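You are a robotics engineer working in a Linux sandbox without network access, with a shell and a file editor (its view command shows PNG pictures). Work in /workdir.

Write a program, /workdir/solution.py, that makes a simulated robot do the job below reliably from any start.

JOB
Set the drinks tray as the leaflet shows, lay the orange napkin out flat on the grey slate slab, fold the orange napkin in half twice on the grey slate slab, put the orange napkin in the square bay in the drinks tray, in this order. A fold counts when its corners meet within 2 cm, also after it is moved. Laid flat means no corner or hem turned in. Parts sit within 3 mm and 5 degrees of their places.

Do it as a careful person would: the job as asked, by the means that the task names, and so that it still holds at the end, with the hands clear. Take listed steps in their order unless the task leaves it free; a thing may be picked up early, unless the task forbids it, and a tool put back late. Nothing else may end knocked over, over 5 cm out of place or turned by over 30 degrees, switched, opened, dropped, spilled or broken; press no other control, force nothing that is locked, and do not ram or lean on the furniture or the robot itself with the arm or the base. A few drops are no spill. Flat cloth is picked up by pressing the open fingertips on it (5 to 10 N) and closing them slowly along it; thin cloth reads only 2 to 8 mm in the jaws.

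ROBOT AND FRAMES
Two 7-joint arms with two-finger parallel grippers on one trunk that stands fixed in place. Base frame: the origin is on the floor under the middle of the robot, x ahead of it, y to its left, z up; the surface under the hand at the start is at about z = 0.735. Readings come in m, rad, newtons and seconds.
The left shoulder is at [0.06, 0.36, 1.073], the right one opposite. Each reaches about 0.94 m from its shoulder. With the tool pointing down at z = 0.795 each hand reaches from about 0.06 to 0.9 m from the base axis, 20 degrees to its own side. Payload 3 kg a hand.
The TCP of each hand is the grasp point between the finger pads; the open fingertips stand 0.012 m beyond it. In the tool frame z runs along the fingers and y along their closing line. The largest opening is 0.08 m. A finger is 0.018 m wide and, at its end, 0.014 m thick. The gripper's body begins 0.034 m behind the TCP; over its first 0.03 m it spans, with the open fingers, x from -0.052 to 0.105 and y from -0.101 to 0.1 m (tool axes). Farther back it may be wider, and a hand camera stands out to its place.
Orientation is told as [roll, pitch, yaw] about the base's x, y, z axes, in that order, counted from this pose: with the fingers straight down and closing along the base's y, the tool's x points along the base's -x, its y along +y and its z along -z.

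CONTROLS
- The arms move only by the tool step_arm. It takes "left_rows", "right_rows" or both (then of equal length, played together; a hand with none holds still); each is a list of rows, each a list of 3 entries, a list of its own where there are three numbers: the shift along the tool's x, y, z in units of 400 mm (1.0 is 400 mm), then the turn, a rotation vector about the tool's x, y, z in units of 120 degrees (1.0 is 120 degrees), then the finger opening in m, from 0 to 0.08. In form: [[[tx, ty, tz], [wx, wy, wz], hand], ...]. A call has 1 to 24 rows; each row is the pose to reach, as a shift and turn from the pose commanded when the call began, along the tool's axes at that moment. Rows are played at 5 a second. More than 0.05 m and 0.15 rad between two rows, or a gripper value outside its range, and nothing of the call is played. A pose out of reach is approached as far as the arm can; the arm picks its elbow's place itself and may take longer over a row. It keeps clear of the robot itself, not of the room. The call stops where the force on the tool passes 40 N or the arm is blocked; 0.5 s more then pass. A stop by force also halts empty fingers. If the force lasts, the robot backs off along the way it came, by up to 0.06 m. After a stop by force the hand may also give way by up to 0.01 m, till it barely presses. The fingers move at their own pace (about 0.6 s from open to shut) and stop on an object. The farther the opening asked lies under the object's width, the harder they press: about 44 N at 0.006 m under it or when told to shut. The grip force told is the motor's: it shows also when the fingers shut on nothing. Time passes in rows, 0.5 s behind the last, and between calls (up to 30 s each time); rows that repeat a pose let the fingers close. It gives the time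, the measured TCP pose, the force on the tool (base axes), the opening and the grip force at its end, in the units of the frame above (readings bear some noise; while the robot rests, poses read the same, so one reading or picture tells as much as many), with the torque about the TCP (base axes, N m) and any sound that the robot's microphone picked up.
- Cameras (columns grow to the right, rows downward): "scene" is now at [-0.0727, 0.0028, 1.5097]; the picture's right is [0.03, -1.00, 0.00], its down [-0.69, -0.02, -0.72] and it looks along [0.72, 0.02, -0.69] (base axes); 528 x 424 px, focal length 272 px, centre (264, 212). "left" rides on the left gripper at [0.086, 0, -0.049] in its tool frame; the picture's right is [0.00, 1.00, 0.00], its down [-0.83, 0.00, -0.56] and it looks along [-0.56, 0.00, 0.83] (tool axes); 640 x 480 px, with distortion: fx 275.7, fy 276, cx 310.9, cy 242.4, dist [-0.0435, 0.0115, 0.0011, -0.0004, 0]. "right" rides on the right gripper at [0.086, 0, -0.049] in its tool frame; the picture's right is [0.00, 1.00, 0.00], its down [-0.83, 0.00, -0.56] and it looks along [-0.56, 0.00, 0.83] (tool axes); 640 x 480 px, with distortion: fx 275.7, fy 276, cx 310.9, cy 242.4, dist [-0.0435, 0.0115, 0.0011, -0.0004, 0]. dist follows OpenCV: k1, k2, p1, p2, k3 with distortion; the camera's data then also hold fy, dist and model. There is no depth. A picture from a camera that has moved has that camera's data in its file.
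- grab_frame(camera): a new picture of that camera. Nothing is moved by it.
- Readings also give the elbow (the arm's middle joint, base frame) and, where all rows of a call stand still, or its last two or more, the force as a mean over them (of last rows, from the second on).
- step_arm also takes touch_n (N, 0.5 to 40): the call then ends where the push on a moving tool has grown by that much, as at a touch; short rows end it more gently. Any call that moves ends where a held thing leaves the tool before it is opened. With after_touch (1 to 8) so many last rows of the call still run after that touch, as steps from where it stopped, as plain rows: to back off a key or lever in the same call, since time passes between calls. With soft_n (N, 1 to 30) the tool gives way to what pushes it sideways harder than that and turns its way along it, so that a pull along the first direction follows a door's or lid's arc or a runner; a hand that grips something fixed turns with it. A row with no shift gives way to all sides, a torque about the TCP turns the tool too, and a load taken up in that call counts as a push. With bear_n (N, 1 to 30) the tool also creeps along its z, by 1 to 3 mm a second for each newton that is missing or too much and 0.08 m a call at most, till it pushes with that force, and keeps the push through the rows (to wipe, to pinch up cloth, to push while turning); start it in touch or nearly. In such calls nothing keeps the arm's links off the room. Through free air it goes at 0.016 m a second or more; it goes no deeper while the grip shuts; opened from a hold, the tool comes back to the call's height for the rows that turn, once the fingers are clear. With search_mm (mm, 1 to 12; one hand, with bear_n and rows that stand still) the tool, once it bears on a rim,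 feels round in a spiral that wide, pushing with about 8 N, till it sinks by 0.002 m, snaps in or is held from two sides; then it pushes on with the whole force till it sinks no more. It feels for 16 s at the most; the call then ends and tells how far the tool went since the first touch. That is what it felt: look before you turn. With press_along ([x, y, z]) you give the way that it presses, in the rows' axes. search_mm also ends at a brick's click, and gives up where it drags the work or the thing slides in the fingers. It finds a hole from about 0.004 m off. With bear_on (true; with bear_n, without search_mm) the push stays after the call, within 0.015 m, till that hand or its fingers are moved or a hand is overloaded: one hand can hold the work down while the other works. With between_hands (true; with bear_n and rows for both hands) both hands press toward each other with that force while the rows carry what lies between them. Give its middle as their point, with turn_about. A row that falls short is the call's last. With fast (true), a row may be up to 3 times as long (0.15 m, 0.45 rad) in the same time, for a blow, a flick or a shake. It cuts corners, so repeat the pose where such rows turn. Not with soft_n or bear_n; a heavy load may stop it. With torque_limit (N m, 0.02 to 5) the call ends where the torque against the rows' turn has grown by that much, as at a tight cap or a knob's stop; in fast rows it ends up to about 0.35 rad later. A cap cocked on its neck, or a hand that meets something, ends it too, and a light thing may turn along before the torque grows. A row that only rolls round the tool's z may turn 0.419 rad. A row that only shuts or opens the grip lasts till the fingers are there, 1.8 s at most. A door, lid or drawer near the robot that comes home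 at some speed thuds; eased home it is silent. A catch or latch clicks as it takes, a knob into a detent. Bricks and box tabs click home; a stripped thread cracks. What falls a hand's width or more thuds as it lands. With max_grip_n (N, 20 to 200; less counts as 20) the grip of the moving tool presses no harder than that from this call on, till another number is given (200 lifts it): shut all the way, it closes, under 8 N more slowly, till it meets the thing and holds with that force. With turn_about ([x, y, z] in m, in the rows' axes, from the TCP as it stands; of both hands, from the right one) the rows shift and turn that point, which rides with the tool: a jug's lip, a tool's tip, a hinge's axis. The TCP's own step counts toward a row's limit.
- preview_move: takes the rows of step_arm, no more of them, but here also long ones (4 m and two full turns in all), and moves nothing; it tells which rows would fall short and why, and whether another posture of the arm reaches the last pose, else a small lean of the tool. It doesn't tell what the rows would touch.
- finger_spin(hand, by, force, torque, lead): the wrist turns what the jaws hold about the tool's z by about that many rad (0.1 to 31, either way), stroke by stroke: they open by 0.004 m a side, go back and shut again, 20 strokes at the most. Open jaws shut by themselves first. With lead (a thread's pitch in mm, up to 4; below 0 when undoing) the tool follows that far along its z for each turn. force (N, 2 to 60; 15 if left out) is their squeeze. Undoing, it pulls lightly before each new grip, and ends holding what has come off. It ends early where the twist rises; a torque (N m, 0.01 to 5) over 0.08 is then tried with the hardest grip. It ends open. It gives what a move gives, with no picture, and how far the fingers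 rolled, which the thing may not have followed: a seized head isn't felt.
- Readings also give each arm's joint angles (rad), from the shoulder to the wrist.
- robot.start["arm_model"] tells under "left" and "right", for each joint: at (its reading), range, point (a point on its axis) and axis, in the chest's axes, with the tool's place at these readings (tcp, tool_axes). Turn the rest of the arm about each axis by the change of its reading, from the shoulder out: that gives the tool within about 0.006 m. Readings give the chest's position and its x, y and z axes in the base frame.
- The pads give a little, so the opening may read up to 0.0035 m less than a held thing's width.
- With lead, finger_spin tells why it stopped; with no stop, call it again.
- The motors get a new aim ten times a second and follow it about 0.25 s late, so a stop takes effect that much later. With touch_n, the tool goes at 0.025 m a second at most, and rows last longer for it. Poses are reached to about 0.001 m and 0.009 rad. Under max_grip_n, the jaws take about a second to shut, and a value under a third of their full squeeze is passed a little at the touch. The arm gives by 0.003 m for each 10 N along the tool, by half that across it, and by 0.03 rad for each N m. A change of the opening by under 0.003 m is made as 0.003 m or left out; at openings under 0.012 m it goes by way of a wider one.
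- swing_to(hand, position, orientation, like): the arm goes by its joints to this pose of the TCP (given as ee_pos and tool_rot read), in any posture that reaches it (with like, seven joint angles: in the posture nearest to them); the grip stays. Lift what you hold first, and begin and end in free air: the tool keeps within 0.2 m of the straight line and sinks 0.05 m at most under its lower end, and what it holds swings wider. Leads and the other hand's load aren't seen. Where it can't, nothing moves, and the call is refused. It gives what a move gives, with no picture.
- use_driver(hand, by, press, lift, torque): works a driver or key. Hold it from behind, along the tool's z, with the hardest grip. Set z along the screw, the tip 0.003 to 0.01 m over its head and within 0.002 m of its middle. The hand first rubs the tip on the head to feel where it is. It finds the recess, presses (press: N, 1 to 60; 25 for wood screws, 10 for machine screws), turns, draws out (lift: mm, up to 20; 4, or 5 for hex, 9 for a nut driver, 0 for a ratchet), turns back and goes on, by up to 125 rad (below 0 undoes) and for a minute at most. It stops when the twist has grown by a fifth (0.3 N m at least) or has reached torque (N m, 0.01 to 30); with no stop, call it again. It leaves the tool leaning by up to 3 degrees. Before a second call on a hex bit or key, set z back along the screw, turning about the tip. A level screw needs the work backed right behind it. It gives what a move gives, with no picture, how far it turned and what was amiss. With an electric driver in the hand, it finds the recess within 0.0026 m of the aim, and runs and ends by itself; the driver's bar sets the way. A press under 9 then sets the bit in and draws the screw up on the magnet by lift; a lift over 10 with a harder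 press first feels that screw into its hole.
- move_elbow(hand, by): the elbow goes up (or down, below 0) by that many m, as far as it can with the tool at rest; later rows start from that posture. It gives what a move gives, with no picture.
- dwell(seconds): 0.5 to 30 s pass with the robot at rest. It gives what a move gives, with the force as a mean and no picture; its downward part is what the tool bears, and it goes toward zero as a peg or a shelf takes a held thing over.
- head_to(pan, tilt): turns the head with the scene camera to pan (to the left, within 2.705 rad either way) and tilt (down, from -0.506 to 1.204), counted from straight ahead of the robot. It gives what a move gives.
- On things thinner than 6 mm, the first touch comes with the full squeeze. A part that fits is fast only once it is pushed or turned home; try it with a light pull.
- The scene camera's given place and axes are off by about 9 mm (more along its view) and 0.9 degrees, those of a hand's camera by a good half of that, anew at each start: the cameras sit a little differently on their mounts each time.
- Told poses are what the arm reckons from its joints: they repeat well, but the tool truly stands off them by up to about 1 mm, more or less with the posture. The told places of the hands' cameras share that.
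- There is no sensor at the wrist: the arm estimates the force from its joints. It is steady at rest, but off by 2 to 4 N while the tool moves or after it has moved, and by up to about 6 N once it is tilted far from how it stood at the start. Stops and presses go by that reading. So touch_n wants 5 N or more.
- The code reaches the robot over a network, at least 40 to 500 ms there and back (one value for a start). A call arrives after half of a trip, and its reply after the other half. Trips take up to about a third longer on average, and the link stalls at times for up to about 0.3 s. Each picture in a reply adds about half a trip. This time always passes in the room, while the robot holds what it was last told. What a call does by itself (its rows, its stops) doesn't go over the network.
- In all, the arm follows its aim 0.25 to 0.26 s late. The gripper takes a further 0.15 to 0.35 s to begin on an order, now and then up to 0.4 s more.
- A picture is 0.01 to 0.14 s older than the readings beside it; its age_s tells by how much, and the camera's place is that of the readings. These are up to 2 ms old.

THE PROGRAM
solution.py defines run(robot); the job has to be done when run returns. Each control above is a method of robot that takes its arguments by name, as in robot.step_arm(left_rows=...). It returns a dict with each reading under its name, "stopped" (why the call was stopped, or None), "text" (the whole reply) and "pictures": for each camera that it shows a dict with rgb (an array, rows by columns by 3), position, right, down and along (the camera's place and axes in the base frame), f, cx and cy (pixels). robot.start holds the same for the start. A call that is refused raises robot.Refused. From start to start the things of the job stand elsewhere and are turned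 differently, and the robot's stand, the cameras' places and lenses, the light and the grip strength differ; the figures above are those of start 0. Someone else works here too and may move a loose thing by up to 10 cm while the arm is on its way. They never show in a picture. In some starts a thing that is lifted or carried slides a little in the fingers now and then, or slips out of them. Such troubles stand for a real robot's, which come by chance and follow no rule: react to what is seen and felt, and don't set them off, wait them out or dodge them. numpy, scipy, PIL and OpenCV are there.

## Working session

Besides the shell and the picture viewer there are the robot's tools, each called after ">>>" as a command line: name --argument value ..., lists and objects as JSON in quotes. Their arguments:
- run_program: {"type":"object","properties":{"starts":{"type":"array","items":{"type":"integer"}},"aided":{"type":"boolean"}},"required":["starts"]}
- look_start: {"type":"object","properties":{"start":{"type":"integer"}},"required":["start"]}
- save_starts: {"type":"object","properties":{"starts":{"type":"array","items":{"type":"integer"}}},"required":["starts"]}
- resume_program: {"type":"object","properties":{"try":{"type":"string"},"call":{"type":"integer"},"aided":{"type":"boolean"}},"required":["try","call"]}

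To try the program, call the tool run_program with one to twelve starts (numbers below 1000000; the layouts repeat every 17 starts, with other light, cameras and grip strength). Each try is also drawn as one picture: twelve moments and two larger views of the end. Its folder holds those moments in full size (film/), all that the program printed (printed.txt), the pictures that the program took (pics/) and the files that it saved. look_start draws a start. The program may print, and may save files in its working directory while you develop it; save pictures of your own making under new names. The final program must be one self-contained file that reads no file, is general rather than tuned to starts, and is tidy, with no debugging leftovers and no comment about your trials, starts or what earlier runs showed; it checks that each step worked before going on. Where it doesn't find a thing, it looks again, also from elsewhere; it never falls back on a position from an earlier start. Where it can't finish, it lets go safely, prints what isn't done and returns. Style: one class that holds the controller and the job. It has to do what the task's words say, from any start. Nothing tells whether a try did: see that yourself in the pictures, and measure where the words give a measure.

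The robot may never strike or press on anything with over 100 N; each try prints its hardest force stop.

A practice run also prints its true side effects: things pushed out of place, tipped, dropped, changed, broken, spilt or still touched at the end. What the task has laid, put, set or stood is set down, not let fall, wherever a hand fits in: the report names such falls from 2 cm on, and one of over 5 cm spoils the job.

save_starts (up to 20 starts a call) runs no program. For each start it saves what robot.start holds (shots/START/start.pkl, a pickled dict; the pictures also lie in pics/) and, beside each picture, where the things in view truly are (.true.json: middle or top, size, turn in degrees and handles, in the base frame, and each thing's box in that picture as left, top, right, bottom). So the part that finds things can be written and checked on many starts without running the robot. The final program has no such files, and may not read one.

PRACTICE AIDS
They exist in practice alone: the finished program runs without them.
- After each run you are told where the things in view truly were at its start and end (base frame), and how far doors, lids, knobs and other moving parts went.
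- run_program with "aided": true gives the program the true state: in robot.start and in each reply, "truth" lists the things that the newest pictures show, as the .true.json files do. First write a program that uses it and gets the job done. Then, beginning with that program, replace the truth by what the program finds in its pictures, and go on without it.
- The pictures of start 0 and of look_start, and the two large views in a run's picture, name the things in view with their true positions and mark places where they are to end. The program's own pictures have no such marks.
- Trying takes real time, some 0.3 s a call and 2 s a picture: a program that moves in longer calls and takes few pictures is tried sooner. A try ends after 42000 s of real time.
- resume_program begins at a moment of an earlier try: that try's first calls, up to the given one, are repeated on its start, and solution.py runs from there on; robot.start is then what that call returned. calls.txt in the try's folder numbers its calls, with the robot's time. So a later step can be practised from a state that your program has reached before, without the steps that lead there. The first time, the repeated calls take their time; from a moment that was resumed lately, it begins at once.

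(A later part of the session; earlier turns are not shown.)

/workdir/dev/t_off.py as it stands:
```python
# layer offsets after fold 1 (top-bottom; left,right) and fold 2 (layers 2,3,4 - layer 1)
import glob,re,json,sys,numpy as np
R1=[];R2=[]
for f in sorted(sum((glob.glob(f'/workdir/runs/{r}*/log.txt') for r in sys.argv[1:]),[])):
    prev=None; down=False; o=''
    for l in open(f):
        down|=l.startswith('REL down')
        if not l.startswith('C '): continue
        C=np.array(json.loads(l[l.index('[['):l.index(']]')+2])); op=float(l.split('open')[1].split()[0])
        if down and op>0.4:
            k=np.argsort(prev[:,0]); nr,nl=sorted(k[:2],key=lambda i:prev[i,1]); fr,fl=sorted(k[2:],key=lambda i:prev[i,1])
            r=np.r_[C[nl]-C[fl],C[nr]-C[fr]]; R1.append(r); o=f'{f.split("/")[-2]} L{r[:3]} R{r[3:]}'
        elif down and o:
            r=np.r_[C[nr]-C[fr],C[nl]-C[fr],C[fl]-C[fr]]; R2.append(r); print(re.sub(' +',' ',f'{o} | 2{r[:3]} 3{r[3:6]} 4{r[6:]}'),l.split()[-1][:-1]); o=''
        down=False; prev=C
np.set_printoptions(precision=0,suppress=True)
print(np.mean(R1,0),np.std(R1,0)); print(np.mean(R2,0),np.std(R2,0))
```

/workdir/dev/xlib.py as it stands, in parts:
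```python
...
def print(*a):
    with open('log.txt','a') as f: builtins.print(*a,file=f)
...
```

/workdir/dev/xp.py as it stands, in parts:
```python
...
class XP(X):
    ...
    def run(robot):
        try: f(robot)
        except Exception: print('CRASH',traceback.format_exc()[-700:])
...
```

>>> run_program --starts '[94,95,96,97,98,99,100,101,102,103,104,105]' --aided true

```text
start 94: the program ran to its end; ended at 2080 s after 828 calls; force stops 0; side effects: none; picture: runs/039_start94/film.png
truly, at the start (base frame, m): walnut drinks tray middle [0.803, -0.017, 0.746], turned 87.0 degrees; walnut wine decanter middle [0.884, -0.361, 0.799], turned -11.0 degrees; amber glass stopper middle [0.697, -0.4, 0.753], turned -45.0 degrees; green liqueur glass middle [0.561, 0.101, 0.762], turned -4.0 degrees; green liqueur glass middle [0.64, 0.024, 0.762], turned -141.0 degrees; green liqueur glass middle [0.56, -0.046, 0.762], turned -86.0 degrees; green liqueur glass middle [0.599, -0.128, 0.762], turned 152.0 degrees; green liqueur glass middle [0.615, -0.254, 0.762], turned 70.0 degrees; green liqueur glass middle [0.554, -0.198, 0.762], turned -175.0 degrees; yellow olive pot middle [0.65, -0.333, 0.759], turned -87.0 degrees; yellow pot lid middle [0.566, -0.366, 0.75], turned 29.0 degrees; orange napkin middle [0.692, 0.366, 0.75], its own corners [[0.723, 0.416, 0.736], [0.732, 0.325, 0.748], [0.63, 0.233, 0.736], [0.643, 0.466, 0.736]], 40% lying open; grey slate slab top [0.72, 0.313, 0.735], turned 0.0 degrees; square bay in the drinks tray top [0.798, -0.112, 0.743], turned 87.0 degrees; wooden stopper ring middle [0.738, -0.342, 0.743], turned -90.0 degrees; brass acorn cap middle [0.785, 0.515, 0.747], turned -90.0 degrees
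truly, at the end (base frame, m): walnut drinks tray middle [0.803, -0.017, 0.746], turned 87.0 degrees; walnut wine decanter middle [0.76, 0.022, 0.807], turned -26.0 degrees; amber glass stopper middle [0.759, 0.022, 0.874], turned -114.0 degrees; green liqueur glass middle [0.876, 0.142, 0.77], turned 4.0 degrees; green liqueur glass middle [0.811, 0.146, 0.77], turned -149.0 degrees; green liqueur glass middle [0.874, 0.085, 0.77], turned -100.0 degrees; green liqueur glass middle [0.81, 0.09, 0.77], turned 122.0 degrees; green liqueur glass middle [0.749, 0.149, 0.77], turned 74.0 degrees; green liqueur glass middle [0.746, 0.092, 0.77], turned 163.0 degrees; yellow olive pot middle [0.855, 0.016, 0.767], turned 153.0 degrees; yellow pot lid middle [0.854, 0.016, 0.799], turned -31.0 degrees; orange napkin middle [0.709, 0.311, 0.738], its own corners [[0.836, 0.448, 0.746], [0.576, 0.424, 0.745], [0.59, 0.176, 0.736], [0.825, 0.201, 0.739]], 91% lying open; grey slate slab top [0.72, 0.313, 0.735], turned 0.0 degrees; square bay in the drinks tray top [0.798, -0.112, 0.743], turned 87.0 degrees; small round cheese middle [0.58, 0.742, 0.756], turned 120.0 degrees; green roof middle [0.645, 0.597, 0.759], turned -90.0 degrees

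start 95: the program ran to its end; ended at 965 s after 411 calls; force stops 0; side effects: none; picture: runs/039_start95/film.png
truly, at the start (base frame, m): walnut drinks tray middle [0.801, -0.05, 0.746], turned -91.0 degrees; walnut wine decanter middle [0.888, -0.373, 0.799], turned 174.0 degrees; amber glass stopper middle [0.852, -0.294, 0.753], turned -105.0 degrees; green liqueur glass middle [0.636, 0.05, 0.762], turned -133.0 degrees; green liqueur glass middle [0.622, -0.015, 0.762], turned -96.0 degrees; green liqueur glass middle [0.533, 0.066, 0.762], turned 41.0 degrees; green liqueur glass middle [0.622, -0.116, 0.762], turned 70.0 degrees; green liqueur glass middle [0.553, -0.155, 0.762], turned 115.0 degrees; green liqueur glass middle [0.907, -0.304, 0.762], turned 174.0 degrees; yellow olive pot middle [0.635, -0.347, 0.759], turned 26.0 degrees; yellow pot lid middle [0.587, -0.241, 0.75], turned 91.0 degrees; orange napkin middle [0.643, 0.247, 0.751], its own corners [[0.661, 0.297, 0.736], [0.706, 0.228, 0.751], [0.694, 0.243, 0.757], [0.561, 0.328, 0.736]], 31% lying open; grey slate slab top [0.72, 0.313, 0.735], turned 0.0 degrees; square bay in the drinks tray top [0.803, 0.045, 0.743], turned -91.0 degrees; wooden stopper ring middle [0.738, -0.342, 0.743], turned -90.0 degrees
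truly, at the end (base frame, m): walnut drinks tray middle [0.801, -0.049, 0.746], turned -91.0 degrees; walnut wine decanter middle [0.846, -0.086, 0.807], turned -178.0 degrees; amber glass stopper middle [0.847, -0.086, 0.875], turned -61.0 degrees; green liqueur glass middle [0.734, -0.155, 0.77], turned -177.0 degrees; green liqueur glass middle [0.799, -0.155, 0.77], turned -134.0 degrees; green liqueur glass middle [0.797, -0.212, 0.77], turned 42.0 degrees; green liqueur glass middle [0.86, -0.214, 0.77], turned 63.0 degrees; green liqueur glass middle [0.862, -0.158, 0.77], turned 107.0 degrees; green liqueur glass middle [0.733, -0.211, 0.77], turned 145.0 degrees; yellow olive pot middle [0.749, -0.084, 0.767], turned 16.0 degrees; yellow pot lid middle [0.75, -0.084, 0.799], turned 76.0 degrees; orange napkin middle [0.796, 0.039, 0.747], its own corners [[0.724, -0.01, 0.749], [0.721, -0.011, 0.748], [0.722, -0.003, 0.744], [0.73, -0.012, 0.751]], 26% lying open; grey slate slab top [0.72, 0.313, 0.735], turned 0.0 degrees; square bay in the drinks tray top [0.803, 0.046, 0.743], turned -91.0 degrees; small round cheese middle [0.58, 0.742, 0.756], turned 120.0 degrees; green roof middle [0.645, 0.597, 0.759], turned -90.0 degrees

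start 96: the program ran to its end; ended at 1016 s after 410 calls; force stops 0; side effects: none; picture: runs/039_start96/film.png
truly, at the start (base frame, m): walnut drinks tray middle [0.787, -0.067, 0.746], turned -94.0 degrees; walnut wine decanter middle [0.807, -0.332, 0.799], turned -94.0 degrees; amber glass stopper middle [0.735, -0.323, 0.754], turned -86.0 degrees; green liqueur glass middle [0.598, 0.119, 0.762], turned -100.0 degrees; green liqueur glass middle [0.607, 0.017, 0.762], turned 115.0 degrees; green liqueur glass middle [0.534, 0.018, 0.762], turned 168.0 degrees; green liqueur glass middle [0.569, -0.131, 0.762], turned 104.0 degrees; green liqueur glass middle [0.534, -0.219, 0.762], turned -2.0 degrees; green liqueur glass middle [0.604, -0.21, 0.762], turned -153.0 degrees; yellow olive pot middle [0.67, -0.368, 0.759], turned -89.0 degrees; yellow pot lid middle [0.58, -0.338, 0.75], turned -36.0 degrees; orange napkin middle [0.685, 0.237, 0.75], its own corners [[0.693, 0.295, 0.736], [0.732, 0.222, 0.738], [0.739, 0.235, 0.761], [0.588, 0.304, 0.736]], 30% lying open; grey slate slab top [0.72, 0.313, 0.735], turned 0.0 degrees; square bay in the drinks tray top [0.793, 0.028, 0.743], turned -94.0 degrees; wooden stopper ring middle [0.735, -0.323, 0.743], turned -86.0 degrees; green roof middle [0.645, 0.597, 0.759], turned -90.0 degrees
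truly, at the end (base frame, m): walnut drinks tray middle [0.787, -0.067, 0.746], turned -94.0 degrees; walnut wine decanter middle [0.831, -0.106, 0.807], turned -71.0 degrees; amber glass stopper middle [0.831, -0.106, 0.876], turned -3.0 degrees; green liqueur glass middle [0.775, -0.229, 0.77], turned -149.0 degrees; green liqueur glass middle [0.715, -0.17, 0.77], turned 123.0 degrees; green liqueur glass middle [0.711, -0.225, 0.77], turned 131.0 degrees; green liqueur glass middle [0.779, -0.174, 0.77], turned 97.0 degrees; green liqueur glass middle [0.843, -0.178, 0.77], turned 9.0 degrees; green liqueur glass middle [0.839, -0.234, 0.77], turned -168.0 degrees; yellow olive pot middle [0.734, -0.1, 0.767], turned -97.0 degrees; yellow pot lid middle [0.734, -0.1, 0.799], turned -44.0 degrees; orange napkin middle [0.783, 0.026, 0.748], its own corners [[0.709, -0.019, 0.744], [0.711, -0.019, 0.746], [0.711, -0.009, 0.745], [0.714, -0.032, 0.746]], 27% lying open; grey slate slab top [0.72, 0.313, 0.735], turned 0.0 degrees; square bay in the drinks tray top [0.793, 0.028, 0.743], turned -94.0 degrees; small round cheese middle [0.58, 0.742, 0.756], turned 120.0 degrees; green roof middle [0.645, 0.597, 0.759], turned -90.0 degrees

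start 97: the program ran to its end; ended at 1209 s after 514 calls; force stops 0; side effects: none; picture: runs/039_start97/film.png
truly, at the start (base frame, m): walnut drinks tray middle [0.757, -0.132, 0.746], turned -91.0 degrees; walnut wine decanter middle [0.906, -0.432, 0.799], turned -146.0 degrees; amber glass stopper middle [0.808, -0.366, 0.754], turned -91.0 degrees; green liqueur glass middle [0.605, -0.034, 0.762], turned -47.0 degrees; green liqueur glass middle [0.536, -0.023, 0.762], turned 109.0 degrees; green liqueur glass middle [0.569, -0.122, 0.762], turned -4.0 degrees; green liqueur glass middle [0.565, -0.214, 0.762], turned 117.0 degrees; green liqueur glass middle [0.606, -0.292, 0.762], turned -87.0 degrees; green liqueur glass middle [0.655, -0.38, 0.762], turned -109.0 degrees; yellow olive pot middle [0.652, -0.459, 0.759], turned -99.0 degrees; yellow pot lid middle [0.569, -0.412, 0.75], turned -89.0 degrees; orange napkin middle [0.728, 0.174, 0.75], its own corners [[0.736, 0.236, 0.736], [0.811, 0.16, 0.736], [0.711, 0.05, 0.759], [0.628, 0.253, 0.736]], 42% lying open; grey slate slab top [0.72, 0.213, 0.735], turned 0.0 degrees; square bay in the drinks tray top [0.759, -0.037, 0.743], turned -91.0 degrees; wooden stopper ring middle [0.808, -0.366, 0.743], turned -91.0 degrees; brass acorn cap middle [0.785, 0.415, 0.747], turned -90.0 degrees
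truly, at the end (base frame, m): walnut drinks tray middle [0.757, -0.132, 0.746], turned -91.0 degrees; walnut wine decanter middle [0.803, -0.169, 0.807], turned -153.0 degrees; amber glass stopper middle [0.802, -0.169, 0.875], turned -87.0 degrees; green liqueur glass middle [0.69, -0.237, 0.77], turned -26.0 degrees; green liqueur glass middle [0.69, -0.293, 0.77], turned 152.0 degrees; green liqueur glass middle [0.754, -0.295, 0.77], turned 18.0 degrees; green liqueur glass middle [0.817, -0.296, 0.77], turned 117.0 degrees; green liqueur glass middle [0.754, -0.239, 0.77], turned -51.0 degrees; green liqueur glass middle [0.818, -0.24, 0.77], turned -116.0 degrees; yellow olive pot middle [0.705, -0.167, 0.767], turned -116.0 degrees; yellow pot lid middle [0.706, -0.167, 0.799], turned -97.0 degrees; orange napkin middle [0.75, -0.044, 0.746], its own corners [[0.678, -0.092, 0.754], [0.676, -0.091, 0.754], [0.676, -0.085, 0.744], [0.684, -0.096, 0.753]], 26% lying open; grey slate slab top [0.72, 0.213, 0.735], turned 0.0 degrees; square bay in the drinks tray top [0.759, -0.037, 0.743], turned -91.0 degrees; small round cheese middle [0.58, 0.642, 0.756], turned 120.0 degrees; small round cheese middle [0.58, 0.712, 0.756], turned 50.0 degrees

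start 98: the program ran to its end; ended at 1154 s after 506 calls; force stops 0; side effects: none; picture: runs/039_start98/film.png
truly, at the start (base frame, m): walnut drinks tray middle [0.799, -0.103, 0.746], turned 92.0 degrees; walnut wine decanter middle [0.841, -0.406, 0.799], turned 28.0 degrees; amber glass stopper middle [0.753, -0.501, 0.753], turned 50.0 degrees; green liqueur glass middle [0.538, -0.016, 0.762], turned -107.0 degrees; green liqueur glass middle [0.645, -0.248, 0.762], turned 76.0 degrees; green liqueur glass middle [0.616, 0.008, 0.762], turned -79.0 degrees; green liqueur glass middle [0.645, -0.137, 0.762], turned 66.0 degrees; green liqueur glass middle [0.723, -0.357, 0.762], turned -143.0 degrees; green liqueur glass middle [0.614, -0.384, 0.762], turned 167.0 degrees; yellow olive pot middle [0.558, -0.459, 0.759], turned -83.0 degrees; yellow pot lid middle [0.526, -0.315, 0.75], turned -26.0 degrees; orange napkin middle [0.731, 0.203, 0.749], its own corners [[0.772, 0.239, 0.736], [0.773, 0.151, 0.753], [0.736, 0.153, 0.74], [0.659, 0.297, 0.737]], 36% lying open; grey slate slab top [0.72, 0.213, 0.735], turned 0.0 degrees; square bay in the drinks tray top [0.802, -0.198, 0.743], turned 92.0 degrees; brass acorn cap middle [0.785, 0.415, 0.747], turned -90.0 degrees; green roof middle [0.645, 0.497, 0.759], turned -90.0 degrees
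truly, at the end (base frame, m): walnut drinks tray middle [0.799, -0.103, 0.746], turned 92.0 degrees; walnut wine decanter middle [0.752, -0.069, 0.807], turned 53.0 degrees; amber glass stopper middle [0.753, -0.069, 0.875], turned 65.0 degrees; green liqueur glass middle [0.861, 0.006, 0.77], turned -99.0 degrees; green liqueur glass middle [0.733, 0.001, 0.77], turned 84.0 degrees; green liqueur glass middle [0.858, 0.062, 0.77], turned -73.0 degrees; green liqueur glass middle [0.795, 0.059, 0.77], turned 51.0 degrees; green liqueur glass middle [0.73, 0.056, 0.77], turned -144.0 degrees; green liqueur glass middle [0.797, 0.004, 0.77], turned -163.0 degrees; yellow olive pot middle [0.849, -0.066, 0.767], turned -129.0 degrees; yellow pot lid middle [0.849, -0.065, 0.799], turned 4.0 degrees; orange napkin middle [0.795, -0.206, 0.746], its own corners [[0.725, -0.262, 0.744], [0.727, -0.264, 0.744], [0.724, -0.255, 0.745], [0.733, -0.261, 0.746]], 26% lying open; grey slate slab top [0.72, 0.213, 0.735], turned 0.0 degrees; square bay in the drinks tray top [0.803, -0.198, 0.743], turned 92.0 degrees; small round cheese middle [0.58, 0.642, 0.756], turned 120.0 degrees; small round cheese middle [0.58, 0.712, 0.756], turned 50.0 degrees

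start 99: the program ran to its end; ended at 1057 s after 486 calls; force stops 0; side effects: none; picture: runs/039_start99/film.png
truly, at the start (base frame, m): walnut drinks tray middle [0.793, -0.068, 0.746], turned -86.0 degrees; walnut wine decanter middle [0.918, -0.332, 0.799], turned 164.0 degrees; amber glass stopper middle [0.844, -0.331, 0.753], turned 90.0 degrees; green liqueur glass middle [0.604, 0.103, 0.762], turned -145.0 degrees; green liqueur glass middle [0.636, -0.005, 0.762], turned 97.0 degrees; green liqueur glass middle [0.538, 0.013, 0.762], turned 127.0 degrees; green liqueur glass middle [0.634, -0.094, 0.762], turned 107.0 degrees; green liqueur glass middle [0.577, -0.184, 0.762], turned 81.0 degrees; green liqueur glass middle [0.563, -0.09, 0.762], turned -43.0 degrees; yellow olive pot middle [0.655, -0.33, 0.759], turned -96.0 degrees; yellow pot lid middle [0.566, -0.291, 0.75], turned -46.0 degrees; orange napkin middle [0.68, 0.356, 0.753], its own corners [[0.709, 0.403, 0.736], [0.736, 0.315, 0.746], [0.737, 0.331, 0.743], [0.625, 0.449, 0.736]], 27% lying open; grey slate slab top [0.72, 0.313, 0.735], turned 0.0 degrees; square bay in the drinks tray top [0.786, 0.026, 0.743], turned -86.0 degrees; wooden stopper ring middle [0.738, -0.342, 0.743], turned -90.0 degrees
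truly, at the end (base frame, m): walnut drinks tray middle [0.793, -0.068, 0.746], turned -86.0 degrees; walnut wine decanter middle [0.841, -0.102, 0.807], turned 158.0 degrees; amber glass stopper middle [0.842, -0.101, 0.876], turned -13.0 degrees; green liqueur glass middle [0.867, -0.226, 0.77], turned -124.0 degrees; green liqueur glass middle [0.74, -0.235, 0.77], turned 134.0 degrees; green liqueur glass middle [0.799, -0.175, 0.77], turned 128.0 degrees; green liqueur glass middle [0.736, -0.179, 0.77], turned 115.0 degrees; green liqueur glass middle [0.863, -0.171, 0.77], turned 82.0 degrees; green liqueur glass middle [0.803, -0.231, 0.77], turned -19.0 degrees; yellow olive pot middle [0.745, -0.108, 0.767], turned -96.0 degrees; yellow pot lid middle [0.745, -0.108, 0.799], turned -38.0 degrees; orange napkin middle [0.774, 0.021, 0.746], its own corners [[0.71, -0.037, 0.744], [0.714, -0.041, 0.753], [0.707, -0.038, 0.752], [0.715, -0.041, 0.756]], 25% lying open; grey slate slab top [0.72, 0.313, 0.735], turned 0.0 degrees; square bay in the drinks tray top [0.786, 0.026, 0.743], turned -86.0 degrees; small round cheese middle [0.58, 0.742, 0.756], turned 120.0 degrees; green roof middle [0.645, 0.597, 0.759], turned -90.0 degrees

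start 100: the program ran to its end; ended at 1036 s after 426 calls; force stops 0; side effects: none; picture: runs/039_start100/film.png
truly, at the start (base frame, m): walnut drinks tray middle [0.781, -0.096, 0.746], turned -87.0 degrees; walnut wine decanter middle [0.86, -0.349, 0.799], turned -13.0 degrees; amber glass stopper middle [0.753, -0.334, 0.754], turned -82.0 degrees; green liqueur glass middle [0.55, 0.077, 0.762], turned 142.0 degrees; green liqueur glass middle [0.624, -0.284, 0.762], turned 11.0 degrees; green liqueur glass middle [0.561, -0.024, 0.762], turned -105.0 degrees; green liqueur glass middle [0.577, -0.103, 0.762], turned 87.0 degrees; green liqueur glass middle [0.558, -0.167, 0.762], turned -171.0 degrees; green liqueur glass middle [0.555, -0.288, 0.762], turned -122.0 degrees; yellow olive pot middle [0.666, -0.362, 0.759], turned -89.0 degrees; yellow pot lid middle [0.569, -0.383, 0.75], turned 128.0 degrees; orange napkin middle [0.693, 0.332, 0.75], its own corners [[0.708, 0.388, 0.736], [0.747, 0.304, 0.738], [0.74, 0.32, 0.769], [0.608, 0.416, 0.736]], 32% lying open; grey slate slab top [0.72, 0.313, 0.735], turned 0.0 degrees; square bay in the drinks tray top [0.776, -0.001, 0.743], turned -87.0 degrees; wooden stopper ring middle [0.753, -0.334, 0.743], turned -82.0 degrees; brass acorn cap middle [0.785, 0.515, 0.747], turned -90.0 degrees
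truly, at the end (base frame, m): walnut drinks tray middle [0.781, -0.096, 0.746], turned -87.0 degrees; walnut wine decanter middle [0.829, -0.13, 0.807], turned 9.0 degrees; amber glass stopper middle [0.829, -0.13, 0.876], turned -14.0 degrees; green liqueur glass middle [0.853, -0.255, 0.77], turned 157.0 degrees; green liqueur glass middle [0.788, -0.259, 0.77], turned 10.0 degrees; green liqueur glass middle [0.721, -0.205, 0.77], turned -143.0 degrees; green liqueur glass middle [0.724, -0.262, 0.77], turned 86.0 degrees; green liqueur glass middle [0.785, -0.202, 0.77], turned -179.0 degrees; green liqueur glass middle [0.849, -0.2, 0.77], turned -99.0 degrees; yellow olive pot middle [0.732, -0.134, 0.767], turned -127.0 degrees; yellow pot lid middle [0.732, -0.135, 0.799], turned 120.0 degrees; orange napkin middle [0.774, -0.006, 0.747], its own corners [[0.711, -0.067, 0.744], [0.701, -0.065, 0.748], [0.715, -0.065, 0.748], [0.718, -0.071, 0.748]], 26% lying open; grey slate slab top [0.72, 0.313, 0.735], turned 0.0 degrees; square bay in the drinks tray top [0.776, -0.001, 0.743], turned -87.0 degrees; small round cheese middle [0.58, 0.742, 0.756], turned 120.0 degrees; green roof middle [0.645, 0.597, 0.759], turned -90.0 degrees

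start 101: the program ran to its end; ended at 1254 s after 489 calls; force stops 0; side effects: none; picture: runs/039_start101/film.png
truly, at the start (base frame, m): walnut drinks tray middle [0.787, -0.064, 0.746], turned -86.0 degrees; walnut wine decanter middle [0.815, -0.323, 0.799], turned -10.0 degrees; amber glass stopper middle [0.85, -0.394, 0.753], turned 45.0 degrees; green liqueur glass middle [0.595, 0.117, 0.762], turned -90.0 degrees; green liqueur glass middle [0.606, 0.052, 0.762], turned 85.0 degrees; green liqueur glass middle [0.618, -0.01, 0.762], turned 125.0 degrees; green liqueur glass middle [0.583, -0.085, 0.762], turned -84.0 degrees; green liqueur glass middle [0.624, -0.2, 0.762], turned 56.0 degrees; green liqueur glass middle [0.56, -0.296, 0.762], turned -47.0 degrees; yellow olive pot middle [0.662, -0.349, 0.759], turned -81.0 degrees; yellow pot lid middle [0.577, -0.382, 0.75], turned -60.0 degrees; orange napkin middle [0.665, 0.297, 0.751], its own corners [[0.682, 0.332, 0.736], [0.73, 0.276, 0.747], [0.708, 0.279, 0.769], [0.584, 0.379, 0.736]], 30% lying open; grey slate slab top [0.72, 0.313, 0.735], turned 0.0 degrees; square bay in the drinks tray top [0.781, 0.031, 0.743], turned -86.0 degrees; wooden stopper ring middle [0.738, -0.342, 0.743], turned -90.0 degrees
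truly, at the end (base frame, m): walnut drinks tray middle [0.787, -0.064, 0.746], turned -86.0 degrees; walnut wine decanter middle [0.836, -0.096, 0.807], turned 6.0 degrees; amber glass stopper middle [0.836, -0.096, 0.875], turned 60.0 degrees; green liqueur glass middle [0.863, -0.222, 0.77], turned -75.0 degrees; green liqueur glass middle [0.731, -0.174, 0.77], turned 48.0 degrees; green liqueur glass middle [0.734, -0.23, 0.77], turned 95.0 degrees; green liqueur glass middle [0.797, -0.226, 0.77], turned -92.0 degrees; green liqueur glass middle [0.794, -0.17, 0.77], turned 56.0 degrees; green liqueur glass middle [0.858, -0.166, 0.77], turned -41.0 degrees; yellow olive pot middle [0.74, -0.103, 0.767], turned -58.0 degrees; yellow pot lid middle [0.74, -0.104, 0.799], turned -59.0 degrees; orange napkin middle [0.778, 0.027, 0.747], its own corners [[0.719, -0.035, 0.749], [0.707, -0.032, 0.751], [0.711, -0.03, 0.744], [0.72, -0.036, 0.751]], 27% lying open; grey slate slab top [0.72, 0.313, 0.735], turned 0.0 degrees; square bay in the drinks tray top [0.781, 0.031, 0.743], turned -86.0 degrees; small round cheese middle [0.58, 0.742, 0.756], turned 120.0 degrees; green roof middle [0.645, 0.597, 0.759], turned -90.0 degrees

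start 102: the program ran to its end; ended at 1284 s after 546 calls; force stops 0; side effects: none; picture: runs/039_start102/film.png
truly, at the start (base frame, m): walnut drinks tray middle [0.782, -0.018, 0.746], turned 80.0 degrees; walnut wine decanter middle [0.858, -0.311, 0.799], turned -165.0 degrees; amber glass stopper middle [0.745, -0.262, 0.753], turned -100.0 degrees; green liqueur glass middle [0.532, -0.031, 0.762], turned 97.0 degrees; green liqueur glass middle [0.566, 0.134, 0.762], turned 172.0 degrees; green liqueur glass middle [0.595, -0.088, 0.762], turned -99.0 degrees; green liqueur glass middle [0.598, -0.011, 0.762], turned 92.0 degrees; green liqueur glass middle [0.544, -0.296, 0.762], turned -6.0 degrees; green liqueur glass middle [0.606, -0.21, 0.762], turned -73.0 degrees; yellow olive pot middle [0.63, -0.286, 0.759], turned 2.0 degrees; yellow pot lid middle [0.574, -0.374, 0.75], turned -114.0 degrees; orange napkin middle [0.7, 0.343, 0.751], its own corners [[0.73, 0.403, 0.736], [0.717, 0.276, 0.736], [0.732, 0.311, 0.766], [0.619, 0.429, 0.736]], 31% lying open; grey slate slab top [0.72, 0.313, 0.735], turned 0.0 degrees; square bay in the drinks tray top [0.765, -0.111, 0.743], turned 80.0 degrees; wooden stopper ring middle [0.738, -0.342, 0.743], turned -90.0 degrees
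truly, at the end (base frame, m): walnut drinks tray middle [0.781, -0.018, 0.746], turned 80.0 degrees; walnut wine decanter middle [0.742, 0.025, 0.807], turned 173.0 degrees; amber glass stopper middle [0.743, 0.026, 0.876], turned -32.0 degrees; green liqueur glass middle [0.863, 0.076, 0.77], turned 92.0 degrees; green liqueur glass middle [0.872, 0.132, 0.77], turned 180.0 degrees; green liqueur glass middle [0.8, 0.088, 0.77], turned -115.0 degrees; green liqueur glass middle [0.808, 0.143, 0.77], turned 143.0 degrees; green liqueur glass middle [0.745, 0.153, 0.77], turned -20.0 degrees; green liqueur glass middle [0.736, 0.098, 0.77], turned -14.0 degrees; yellow olive pot middle [0.837, 0.009, 0.767], turned -43.0 degrees; yellow pot lid middle [0.836, 0.01, 0.799], turned 174.0 degrees; orange napkin middle [0.755, -0.112, 0.746], its own corners [[0.678, -0.149, 0.744], [0.673, -0.147, 0.744], [0.674, -0.141, 0.748], [0.679, -0.163, 0.744]], 28% lying open; grey slate slab top [0.72, 0.313, 0.735], turned 0.0 degrees; square bay in the drinks tray top [0.765, -0.111, 0.743], turned 80.0 degrees; small round cheese middle [0.58, 0.742, 0.756], turned 120.0 degrees; green roof middle [0.645, 0.597, 0.759], turned -90.0 degrees

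start 103: the program ran to its end; ended at 2025 s after 774 calls; force stops 0; side effects: none; picture: runs/039_start103/film.png
truly, at the start (base frame, m): walnut drinks tray middle [0.784, -0.059, 0.746], turned -89.0 degrees; walnut wine decanter middle [0.973, -0.33, 0.799], turned -107.0 degrees; amber glass stopper middle [0.834, -0.371, 0.754], turned -84.0 degrees; green liqueur glass middle [0.594, 0.109, 0.762], turned 97.0 degrees; green liqueur glass middle [0.589, 0.049, 0.762], turned -99.0 degrees; green liqueur glass middle [0.61, -0.146, 0.762], turned -162.0 degrees; green liqueur glass middle [0.573, -0.317, 0.762], turned 8.0 degrees; green liqueur glass middle [0.806, -0.31, 0.762], turned 171.0 degrees; green liqueur glass middle [0.562, -0.227, 0.762], turned -165.0 degrees; yellow olive pot middle [0.56, -0.058, 0.759], turned 144.0 degrees; yellow pot lid middle [0.657, -0.32, 0.75], turned -22.0 degrees; orange napkin middle [0.666, 0.261, 0.752], its own corners [[0.658, 0.32, 0.736], [0.726, 0.219, 0.736], [0.704, 0.271, 0.776], [0.581, 0.305, 0.735]], 28% lying open; grey slate slab top [0.72, 0.313, 0.735], turned 0.0 degrees; square bay in the drinks tray top [0.782, 0.036, 0.743], turned -89.0 degrees
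truly, at the end (base frame, m): walnut drinks tray middle [0.784, -0.059, 0.746], turned -89.0 degrees; walnut wine decanter middle [0.831, -0.094, 0.807], turned -116.0 degrees; amber glass stopper middle [0.831, -0.093, 0.875], turned -176.0 degrees; green liqueur glass middle [0.851, -0.22, 0.77], turned 120.0 degrees; green liqueur glass middle [0.72, -0.167, 0.77], turned -144.0 degrees; green liqueur glass middle [0.787, -0.221, 0.77], turned -176.0 degrees; green liqueur glass middle [0.849, -0.164, 0.77], turned 16.0 degrees; green liqueur glass middle [0.721, -0.223, 0.77], turned 164.0 degrees; green liqueur glass middle [0.784, -0.166, 0.77], turned -165.0 degrees; yellow olive pot middle [0.733, -0.096, 0.767], turned 107.0 degrees; yellow pot lid middle [0.734, -0.096, 0.799], turned -45.0 degrees; orange napkin middle [0.622, 0.305, 0.739], its own corners [[0.681, 0.172, 0.747], [0.684, 0.179, 0.736], [0.693, 0.432, 0.738], [0.68, 0.433, 0.739]], 50% lying open; grey slate slab top [0.72, 0.313, 0.735], turned 0.0 degrees; square bay in the drinks tray top [0.782, 0.036, 0.743], turned -89.0 degrees; small round cheese middle [0.58, 0.742, 0.756], turned 120.0 degrees; green roof middle [0.645, 0.597, 0.759], turned -90.0 degrees

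start 104: the program ran to its end; ended at 1274 s after 555 calls; force stops 0; side effects: none; picture: runs/039_start104/film.png
truly, at the start (base frame, m): walnut drinks tray middle [0.768, -0.121, 0.746], turned 89.0 degrees; walnut wine decanter middle [0.834, -0.383, 0.799], turned -37.0 degrees; amber glass stopper middle [0.655, -0.351, 0.753], turned 99.0 degrees; green liqueur glass middle [0.524, -0.009, 0.762], turned -158.0 degrees; green liqueur glass middle [0.607, -0.051, 0.762], turned -98.0 degrees; green liqueur glass middle [0.612, -0.175, 0.762], turned 101.0 degrees; green liqueur glass middle [0.569, 0.068, 0.762], turned -89.0 degrees; green liqueur glass middle [0.612, -0.257, 0.762], turned -163.0 degrees; green liqueur glass middle [0.525, -0.321, 0.762], turned -138.0 degrees; yellow olive pot middle [0.654, -0.425, 0.759], turned -81.0 degrees; yellow pot lid middle [0.567, -0.409, 0.75], turned -79.0 degrees; orange napkin middle [0.711, 0.222, 0.752], its own corners [[0.747, 0.256, 0.736], [0.753, 0.17, 0.764], [0.749, 0.187, 0.766], [0.68, 0.33, 0.736]], 30% lying open; grey slate slab top [0.72, 0.263, 0.735], turned 0.0 degrees; square bay in the drinks tray top [0.766, -0.216, 0.743], turned 89.0 degrees; wooden stopper ring middle [0.738, -0.392, 0.743], turned -90.0 degrees; brass acorn cap middle [0.785, 0.465, 0.747], turned -90.0 degrees
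truly, at the end (base frame, m): walnut drinks tray middle [0.768, -0.121, 0.746], turned 89.0 degrees; walnut wine decanter middle [0.722, -0.085, 0.807], turned -12.0 degrees; amber glass stopper middle [0.723, -0.085, 0.875], turned 86.0 degrees; green liqueur glass middle [0.834, -0.017, 0.77], turned -172.0 degrees; green liqueur glass middle [0.77, 0.042, 0.77], turned -103.0 degrees; green liqueur glass middle [0.706, -0.014, 0.77], turned 93.0 degrees; green liqueur glass middle [0.834, 0.04, 0.77], turned -82.0 degrees; green liqueur glass middle [0.706, 0.043, 0.77], turned 114.0 degrees; green liqueur glass middle [0.771, -0.015, 0.77], turned -115.0 degrees; yellow olive pot middle [0.818, -0.085, 0.767], turned -58.0 degrees; yellow pot lid middle [0.817, -0.085, 0.799], turned -56.0 degrees; orange napkin middle [0.761, -0.221, 0.747], its own corners [[0.695, -0.27, 0.744], [0.689, -0.271, 0.748], [0.696, -0.28, 0.747], [0.693, -0.282, 0.749]], 27% lying open; grey slate slab top [0.72, 0.263, 0.735], turned 0.0 degrees; square bay in the drinks tray top [0.765, -0.216, 0.743], turned 89.0 degrees; small round cheese middle [0.58, 0.692, 0.756], turned 120.0 degrees; green roof middle [0.645, 0.547, 0.759], turned -90.0 degrees

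start 105: the program ran to its end; ended at 1750 s after 717 calls; force stops 0; side effects: none; picture: runs/039_start105/film.png
truly, at the start (base frame, m): walnut drinks tray middle [0.796, -0.043, 0.746], turned -87.0 degrees; walnut wine decanter middle [0.932, -0.327, 0.799], turned 167.0 degrees; amber glass stopper middle [0.736, -0.292, 0.754], turned -81.0 degrees; green liqueur glass middle [0.637, 0.107, 0.762], turned -52.0 degrees; green liqueur glass middle [0.574, -0.005, 0.762], turned -92.0 degrees; green liqueur glass middle [0.61, -0.161, 0.762], turned 88.0 degrees; green liqueur glass middle [0.629, -0.069, 0.762], turned -168.0 degrees; green liqueur glass middle [0.54, -0.11, 0.762], turned 18.0 degrees; green liqueur glass middle [0.652, -0.307, 0.762], turned -118.0 degrees; yellow olive pot middle [0.819, -0.303, 0.759], turned 5.0 degrees; yellow pot lid middle [0.563, -0.26, 0.75], turned -92.0 degrees; orange napkin middle [0.712, 0.366, 0.751], its own corners [[0.708, 0.426, 0.736], [0.778, 0.365, 0.736], [0.714, 0.301, 0.736], [0.622, 0.434, 0.736]], 33% lying open; grey slate slab top [0.72, 0.313, 0.735], turned 0.0 degrees; square bay in the drinks tray top [0.791, 0.052, 0.743], turned -87.0 degrees; wooden stopper ring middle [0.736, -0.292, 0.743], turned -81.0 degrees
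truly, at the end (base frame, m): walnut drinks tray middle [0.796, -0.043, 0.746], turned -87.0 degrees; walnut wine decanter middle [0.845, -0.076, 0.807], turned 160.0 degrees; amber glass stopper middle [0.845, -0.076, 0.874], turned -52.0 degrees; green liqueur glass middle [0.741, -0.21, 0.77], turned -29.0 degrees; green liqueur glass middle [0.869, -0.202, 0.77], turned -69.0 degrees; green liqueur glass middle [0.802, -0.15, 0.77], turned 58.0 degrees; green liqueur glass middle [0.738, -0.153, 0.77], turned -156.0 degrees; green liqueur glass middle [0.805, -0.205, 0.77], turned 2.0 degrees; green liqueur glass middle [0.867, -0.146, 0.77], turned -98.0 degrees; yellow olive pot middle [0.747, -0.083, 0.767], turned -2.0 degrees; yellow pot lid middle [0.747, -0.082, 0.799], turned -144.0 degrees; orange napkin middle [0.645, 0.353, 0.743], its own corners [[0.755, 0.38, 0.738], [0.546, 0.252, 0.736], [0.713, 0.244, 0.74], [0.641, 0.447, 0.741]], 44% lying open; grey slate slab top [0.72, 0.313, 0.735], turned 0.0 degrees; square bay in the drinks tray top [0.79, 0.052, 0.743], turned -87.0 degrees; small round cheese middle [0.58, 0.742, 0.756], turned 120.0 degrees; green roof middle [0.645, 0.597, 0.759], turned -90.0 degrees
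```

```bash
cd /workdir; cat > dev/lq.py <<'EOF'
# one-line cloth log
import sys,re,subprocess,glob
for r in sorted(sum((glob.glob(f'/workdir/runs/{a}*') for a in sys.argv[1:]),[]),key=lambda r:(r[:-9],int(r.split('start')[1]))):
    t=subprocess.run(['python3','/workdir/dev/lp.py',r.split('/')[-1]],capture_output=True,text=True).stdout
    t=re.sub(r'INIT \[.*?\] \[.*?\] ([\d]+)\.\d',r' t\1',t)
    def g(m):
        v=list(map(int,m.group(1).split())); return '' if v[0]>150 else f'<{v[0]},{v[1]}>' if v[2]>100 else f'<{v[5]}>'
    t=re.sub(r'\[([\d ]+)\]',g,t); t=re.sub(r'\n(\d+):0\.',r'|\1:.',t); t=t.replace('DRAW','D').replace('LAY_','').replace('TURN','T').replace(' 1111','').replace('0.','.')
    print(re.sub(' +',' ',t.strip().replace('== ','').replace('_start','/')).replace(' |','|'))
EOF
python3 dev/lq.py 039; python3 dev/t_off.py 039
```

```text
039/94 t627|99:.4 1010 OPEN p2.0 p1.7 S312 L.81 p2.0 S232 H.78 L.71|106:.7 D|107:.98 FOLD D|108:.96|113:.51 1001 <8,22> T|114:.5 1100 <8,23>|115:.49 1101 <8,23> FOLD D|116:.51 1101 <8,24>|121:.26 1101 <25> MIS fold>folded>folded|123:.26 OPEN p2.4 MIS right trail|125:.29 1011 OPEN p1.7 p.0 p.3 p2.7 S253 L.53 p2.4 S227 H.30 H.28 H.29 H.30 MIS lay_out !r(reach)|136:.2 0000 OPEN p3.1 MIS right trail|138:.31 0100 OPEN p1.7 p2.0 S339 L.36 p2.0 S235 H.30 H.30 H.30 H.31 MIS lay_out !r(reach)|147:.21 0100 OPEN p2.7 MIS right trail|149:.31 0000 OPEN p3.1 MIS right trail|151:.31 0000 OPEN p2.4 MIS right trail|153:.34 0001 D|154:.35 0010 OPEN p2.4 MIS right trail|156:.34 0101 D|157:.41 0110 OPEN p2.4 !r(arm) MIS right pinch_corner>hover>arrival|159:.57 0000 D|160:.6 0010 OPEN p2.0 p2.0 S307 L.51 p2.0 S236 H.50 H.49 H.50 H.51 MIS lay_out !r(reach)|169:.2 1001 OPEN p3.7 MIS right trail|171:.27 0000 OPEN p2.0 p8.8 S335 L.43 p1.7 S222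 H.72 L.64|178:.68 0001 D Not done: lay the napkin out flat, fold the napkin twice, put the napkin in the bay (the napkin does not lie flat) END
039/95 t440|79:.31 0001 OPEN p2.4 p1.6 S303 L.88 p1.9 S236 H.86 L.69|86:.72 D|87:.96 FOLD D|88:.95|93:.49 <9,9> T|94:.49 <9,9>|95:.49 <8,9> FOLD D|96:.49 <8,9>|101:.26 <13> STOW T|103:.26 <13> D|104:.26 <17> <14> END
039/96 t488|80:.3 0101 OPEN p2.6 p2.1 S307 L.50 p2.1 S234 H.64 L.55|87:.57 D|88:.94 FOLD D|89:.94|94:.49 <8,18> T|95:.49 <8,18>|96:.49 <8,18> FOLD D|97:.49 <8,13>|102:.26 <18> STOW T|104:.26 <19> D|105:.26 <20> 0111 <23> END
039/97 t418|79:.42 0001 OPEN p9.9 p1.9 S299 L.73 p1.9 S233 H.70 L.71|86:.72 D|87:.95 D|88:.96 D|89:.95 D|90:.95 D|91:.95 0111 TAKE p1.9 p1.9 S236 H.70 L.68|96:.69 D|97:.96 D|98:.95 D|99:.95 0111 TAKE p1.9 p1.9 S231 H.72 L.71|104:.71 D|105:.96 FOLD D|106:.95|111:.49 1011 <8,21> T|112:.49 <7,22> FOLD D|113:.49 <9,22>|118:.26 <13> STOW T|120:.26 <14> D|121:.27 <21> <16> END
039/98 t530|84:.36 0001 OPEN p11.6 p1.9 S322 L.69 p1.9 S233 H.73 L.66|91:.71 D|92:.88 D|93:.92 D|94:.92 D|95:.9 D|96:.93 TAKE p1.6 p1.9 S234 H.88 L.77|101:.8 D|102:.98 FOLD D|103:.98|108:.51 <4,8> T|109:.5 <5,8>|110:.49 <5,8> FOLD D|111:.51 <5,8>|116:.26 <12> STOW T|118:.27 <11> D|119:.26 <13> 1110 <11> END
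039/99 t507|96:.27 0001 OPEN p1.9 p1.8 S337 L.71 p1.9 S236 H.86 L.72|103:.75 D|104:.97 1101 TAKE p1.9 p2.1 S237 H.87 L.74|109:.76 D|110:.97 FOLD D|111:.95|116:.5 1101 <15,22> T|117:.49 1110 <14,22>|118:.5 1110 <15,22> FOLD D|119:.49 <9,22>|124:.26 1101 <15> STOW T|126:.26 0111 <16> D|127:.26 <18> <14> END
039/100 t466|79:.32 0101 OPEN p2.5 p2.0 S313 L.85 p2.0 S233 H.73 L.70|86:.74 D|87:.96 FOLD D|88:.94|93:.5 <12,15> T|94:.5 <11,14>|95:.5 <12,14> FOLD D|96:.5 <11,11> MIS slide_out|97:.5 <11,11> D|98:.5 <11,11> D|99:.5 <11,11>|104:.27 <15> STOW T|106:.27 0111 <15> D|107:.27 <15> <18> END
039/101 t703|108:.3 0001 OPEN p2.2 p1.9 S305 L.83 p1.9 S223 H.84 L.68|115:.71 D|116:.97 FOLD D|117:.96|122:.5 <4,14> T|123:.5 <6,10>|124:.49 <6,9> FOLD D|125:.49 <6,10>|130:.26 <11> STOW T|132:.27 <12> D|133:.27 <14> <14> END
039/102 t771|119:.31 0101 OPEN p2.2 p1.8 S321 L.84 p2.0 S236 H.84 L.74|126:.78 D|127:.97 FOLD D|128:.95|133:.49 <4,17> T|134:.5 <4,17>|135:.5 <4,18> FOLD D|136:.5 <4,16>|141:.27 <16> STOW T|143:.27 <18>|144:.26 <18> D|145:.26 <20> <23> END
039/103 t509|91:.28 0001 OPEN p2.0 p2.0 S289 L.79 p1.7 S233 H.89 L.68|98:.69 1101 D|99:.95 FOLD D|100:.93|105:.49 <5,11> T|106:.49 <4,11>|107:.49 <5,11> FOLD D|108:.49 <4,11>|113:.26 <22> MIS fold>folded>folded|115:.26 OPEN p3.0 MIS right trail|117:.29 1110 OPEN p3.0 MIS right trail|119:.27 1101 OPEN p4.6 p2.0 S216 L.52 p.0 p2.3 S237 H.31 H.31 H.31 H.31 MIS lay_out !r(reach)|129:.19 0000 OPEN p1.7 p2.0 S310 L.49 p1.7 S221 H.53 H.53 H.53 H.52 MIS lay_out !r(reach)|138:.24 1100 OPEN p3.3 MIS right trail|140:.34 0100 OPEN p1.7 MIS right trail|142:.34 0000 OPEN !l(lost) p2.3 p2.0 S305 L.44 p8.3 S233 H.51 H.52 H.53 H.52 MIS lay_out !r(reach)|151:.24 0001 OPEN p2.3 MIS right trail|153:.25 0010 OPEN p2.6 p2.3 S336 L.48 p4.0 S220 H.64 L.57|160:.6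 D|161:.86 D|162:.89 0111 TAKE p1.7 p1.7 S223 H.92 L.74 !r(arm)|167:.76 D|168:.94 FOLD D|169:.94 Not done: fold the napkin twice, put the napkin in the bay (time) END
039/104 t700|112:.3 0010 OPEN p2.5 p1.9 S310 L.81 p1.9 S235 H.77 L.72|120:.75 D|121:.97 1101 TAKE p2.2 p2.2 S231 H.84 L.66|126:.71 D|127:.97 FOLD D|128:.94|133:.5 <5,11> T|134:.5 <5,11> FOLD D|135:.51 <5,9>|140:.26 1011 <13> STOW T|142:.26 1110 <13> D|143:.27 <14> 1110 <13> END
039/105 t447|83:.33 0001 OPEN p2.3 p1.8 S294 L.82 p1.8 S231 H.82 L.68|90:.71 D|91:.96 FOLD D|92:.94|97:.5 <2,9> T|98:.49 <2,9>|99:.5 <2,9> FOLD D|100:.49 <2,9>|105:.27 <22> MIS fold>folded>folded|107:.27 1101 OPEN p2.9 MIS right trail|109:.25 1110 OPEN p.0 MIS left pinch>pinch>pinches|110:.26 1110 OPEN p2.2 MIS right trail|112:.28 0110 OPEN p2.0 p2.0 S254 L.34 MIS pinch_corner>corner_below>corner_below|117:.38 0110 OPEN p2.6 MIS right trail|119:.34 0010 D|120:.35 0000 OPEN p2.1 MIS right trail|122:.27 1000 OPEN p9.4 p2.0 S249 L.45 p1.7 S227 H.58 L.61|129:.65 D|130:.93 1011 TAKE p2.3 p2.3 S225 H.78 L.69|135:.74 D|136:.95 1011 TAKE p2.0 p1.7 S223 H.80 L.72|141:.75 D|142:.94 1011 OPEN p2.0 p2.0 S286 L.45 p2.0 S200 H.40 H.39 H.40 H.41 MIS lay_out !r(reach)|151:.24 1000 OPEN p2.3 MIS right trail|153:.22 1000 OPEN p3.6 MIS right trail Not done: lay the napkin out flat, fold the napkin twice, put the napkin in the bay (the napkin does not lie flat) END
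039_start100 L[-9 -5 11] R[-4 -8 8] | 2[ 7 -2 6] 3[-6 -4 6] 4[-7 4 7] 15
039_start101 L[-3 -3 1] R[ 0 -1 14] | 2[3 2 7] 3[-7 5 5] 4[-6 5 7] 11
039_start102 L[-14 -2 9] R[ 0 -4 1] | 2[1 2 1] 3[ 3 -5 3] 4[-4 9 0] 16
039_start103 L[5 1 2] R[-1 -1 11] | 2[2 2 8] 3[-13 17 5] 4[-13 12 6] 22
039_start104 L[-9 1 6] R[-3 -2 4] | 2[ 3 -1 0] 3[4 3 8] 4[5 9 8] 13
039_start105 L[-2 0 0] R[1 1 9] | 2[1 4 6] 3[-12 16 3] 4[-14 17 3] 22
039_start94 L[-5 6 0] R[-6 15 15] | 2[-5 -2 10] 3[-4 10 15] 4[-14 15 15] 25
039_start95 L[-6 6 1] R[ 5 -2 7] | 2[1 8 4] 3[-2 6 5] 4[-5 7 10] 13
039_start96 L[-17 5 4] R[-4 -2 7] | 2[-3 -3 3] 3[ 4 -14 1] 4[-4 2 5] 18
039_start97 L[-2 8 0] R[-7 9 18] | 2[ 1 7 10] 3[ 2 6 11] 4[-3 8 10] 13
039_start98 L[-4 3 6] R[1 4 1] | 2[-3 1 1] 3[ 2 -9 2] 4[-8 -3 2] 12
039_start99 L[-9 6 11] R[-7 14 15] | 2[-6 4 11] 3[3 1 9] 4[-4 6 13] 15
[-6.  2.  4. -2.  2.  9.] [6. 4. 4. 4. 7. 5.]
[ 0.  2.  6. -2.  3.  6. -6.  8.  7.] [4. 3. 4. 6. 9. 4. 5. 5. 4.]
```

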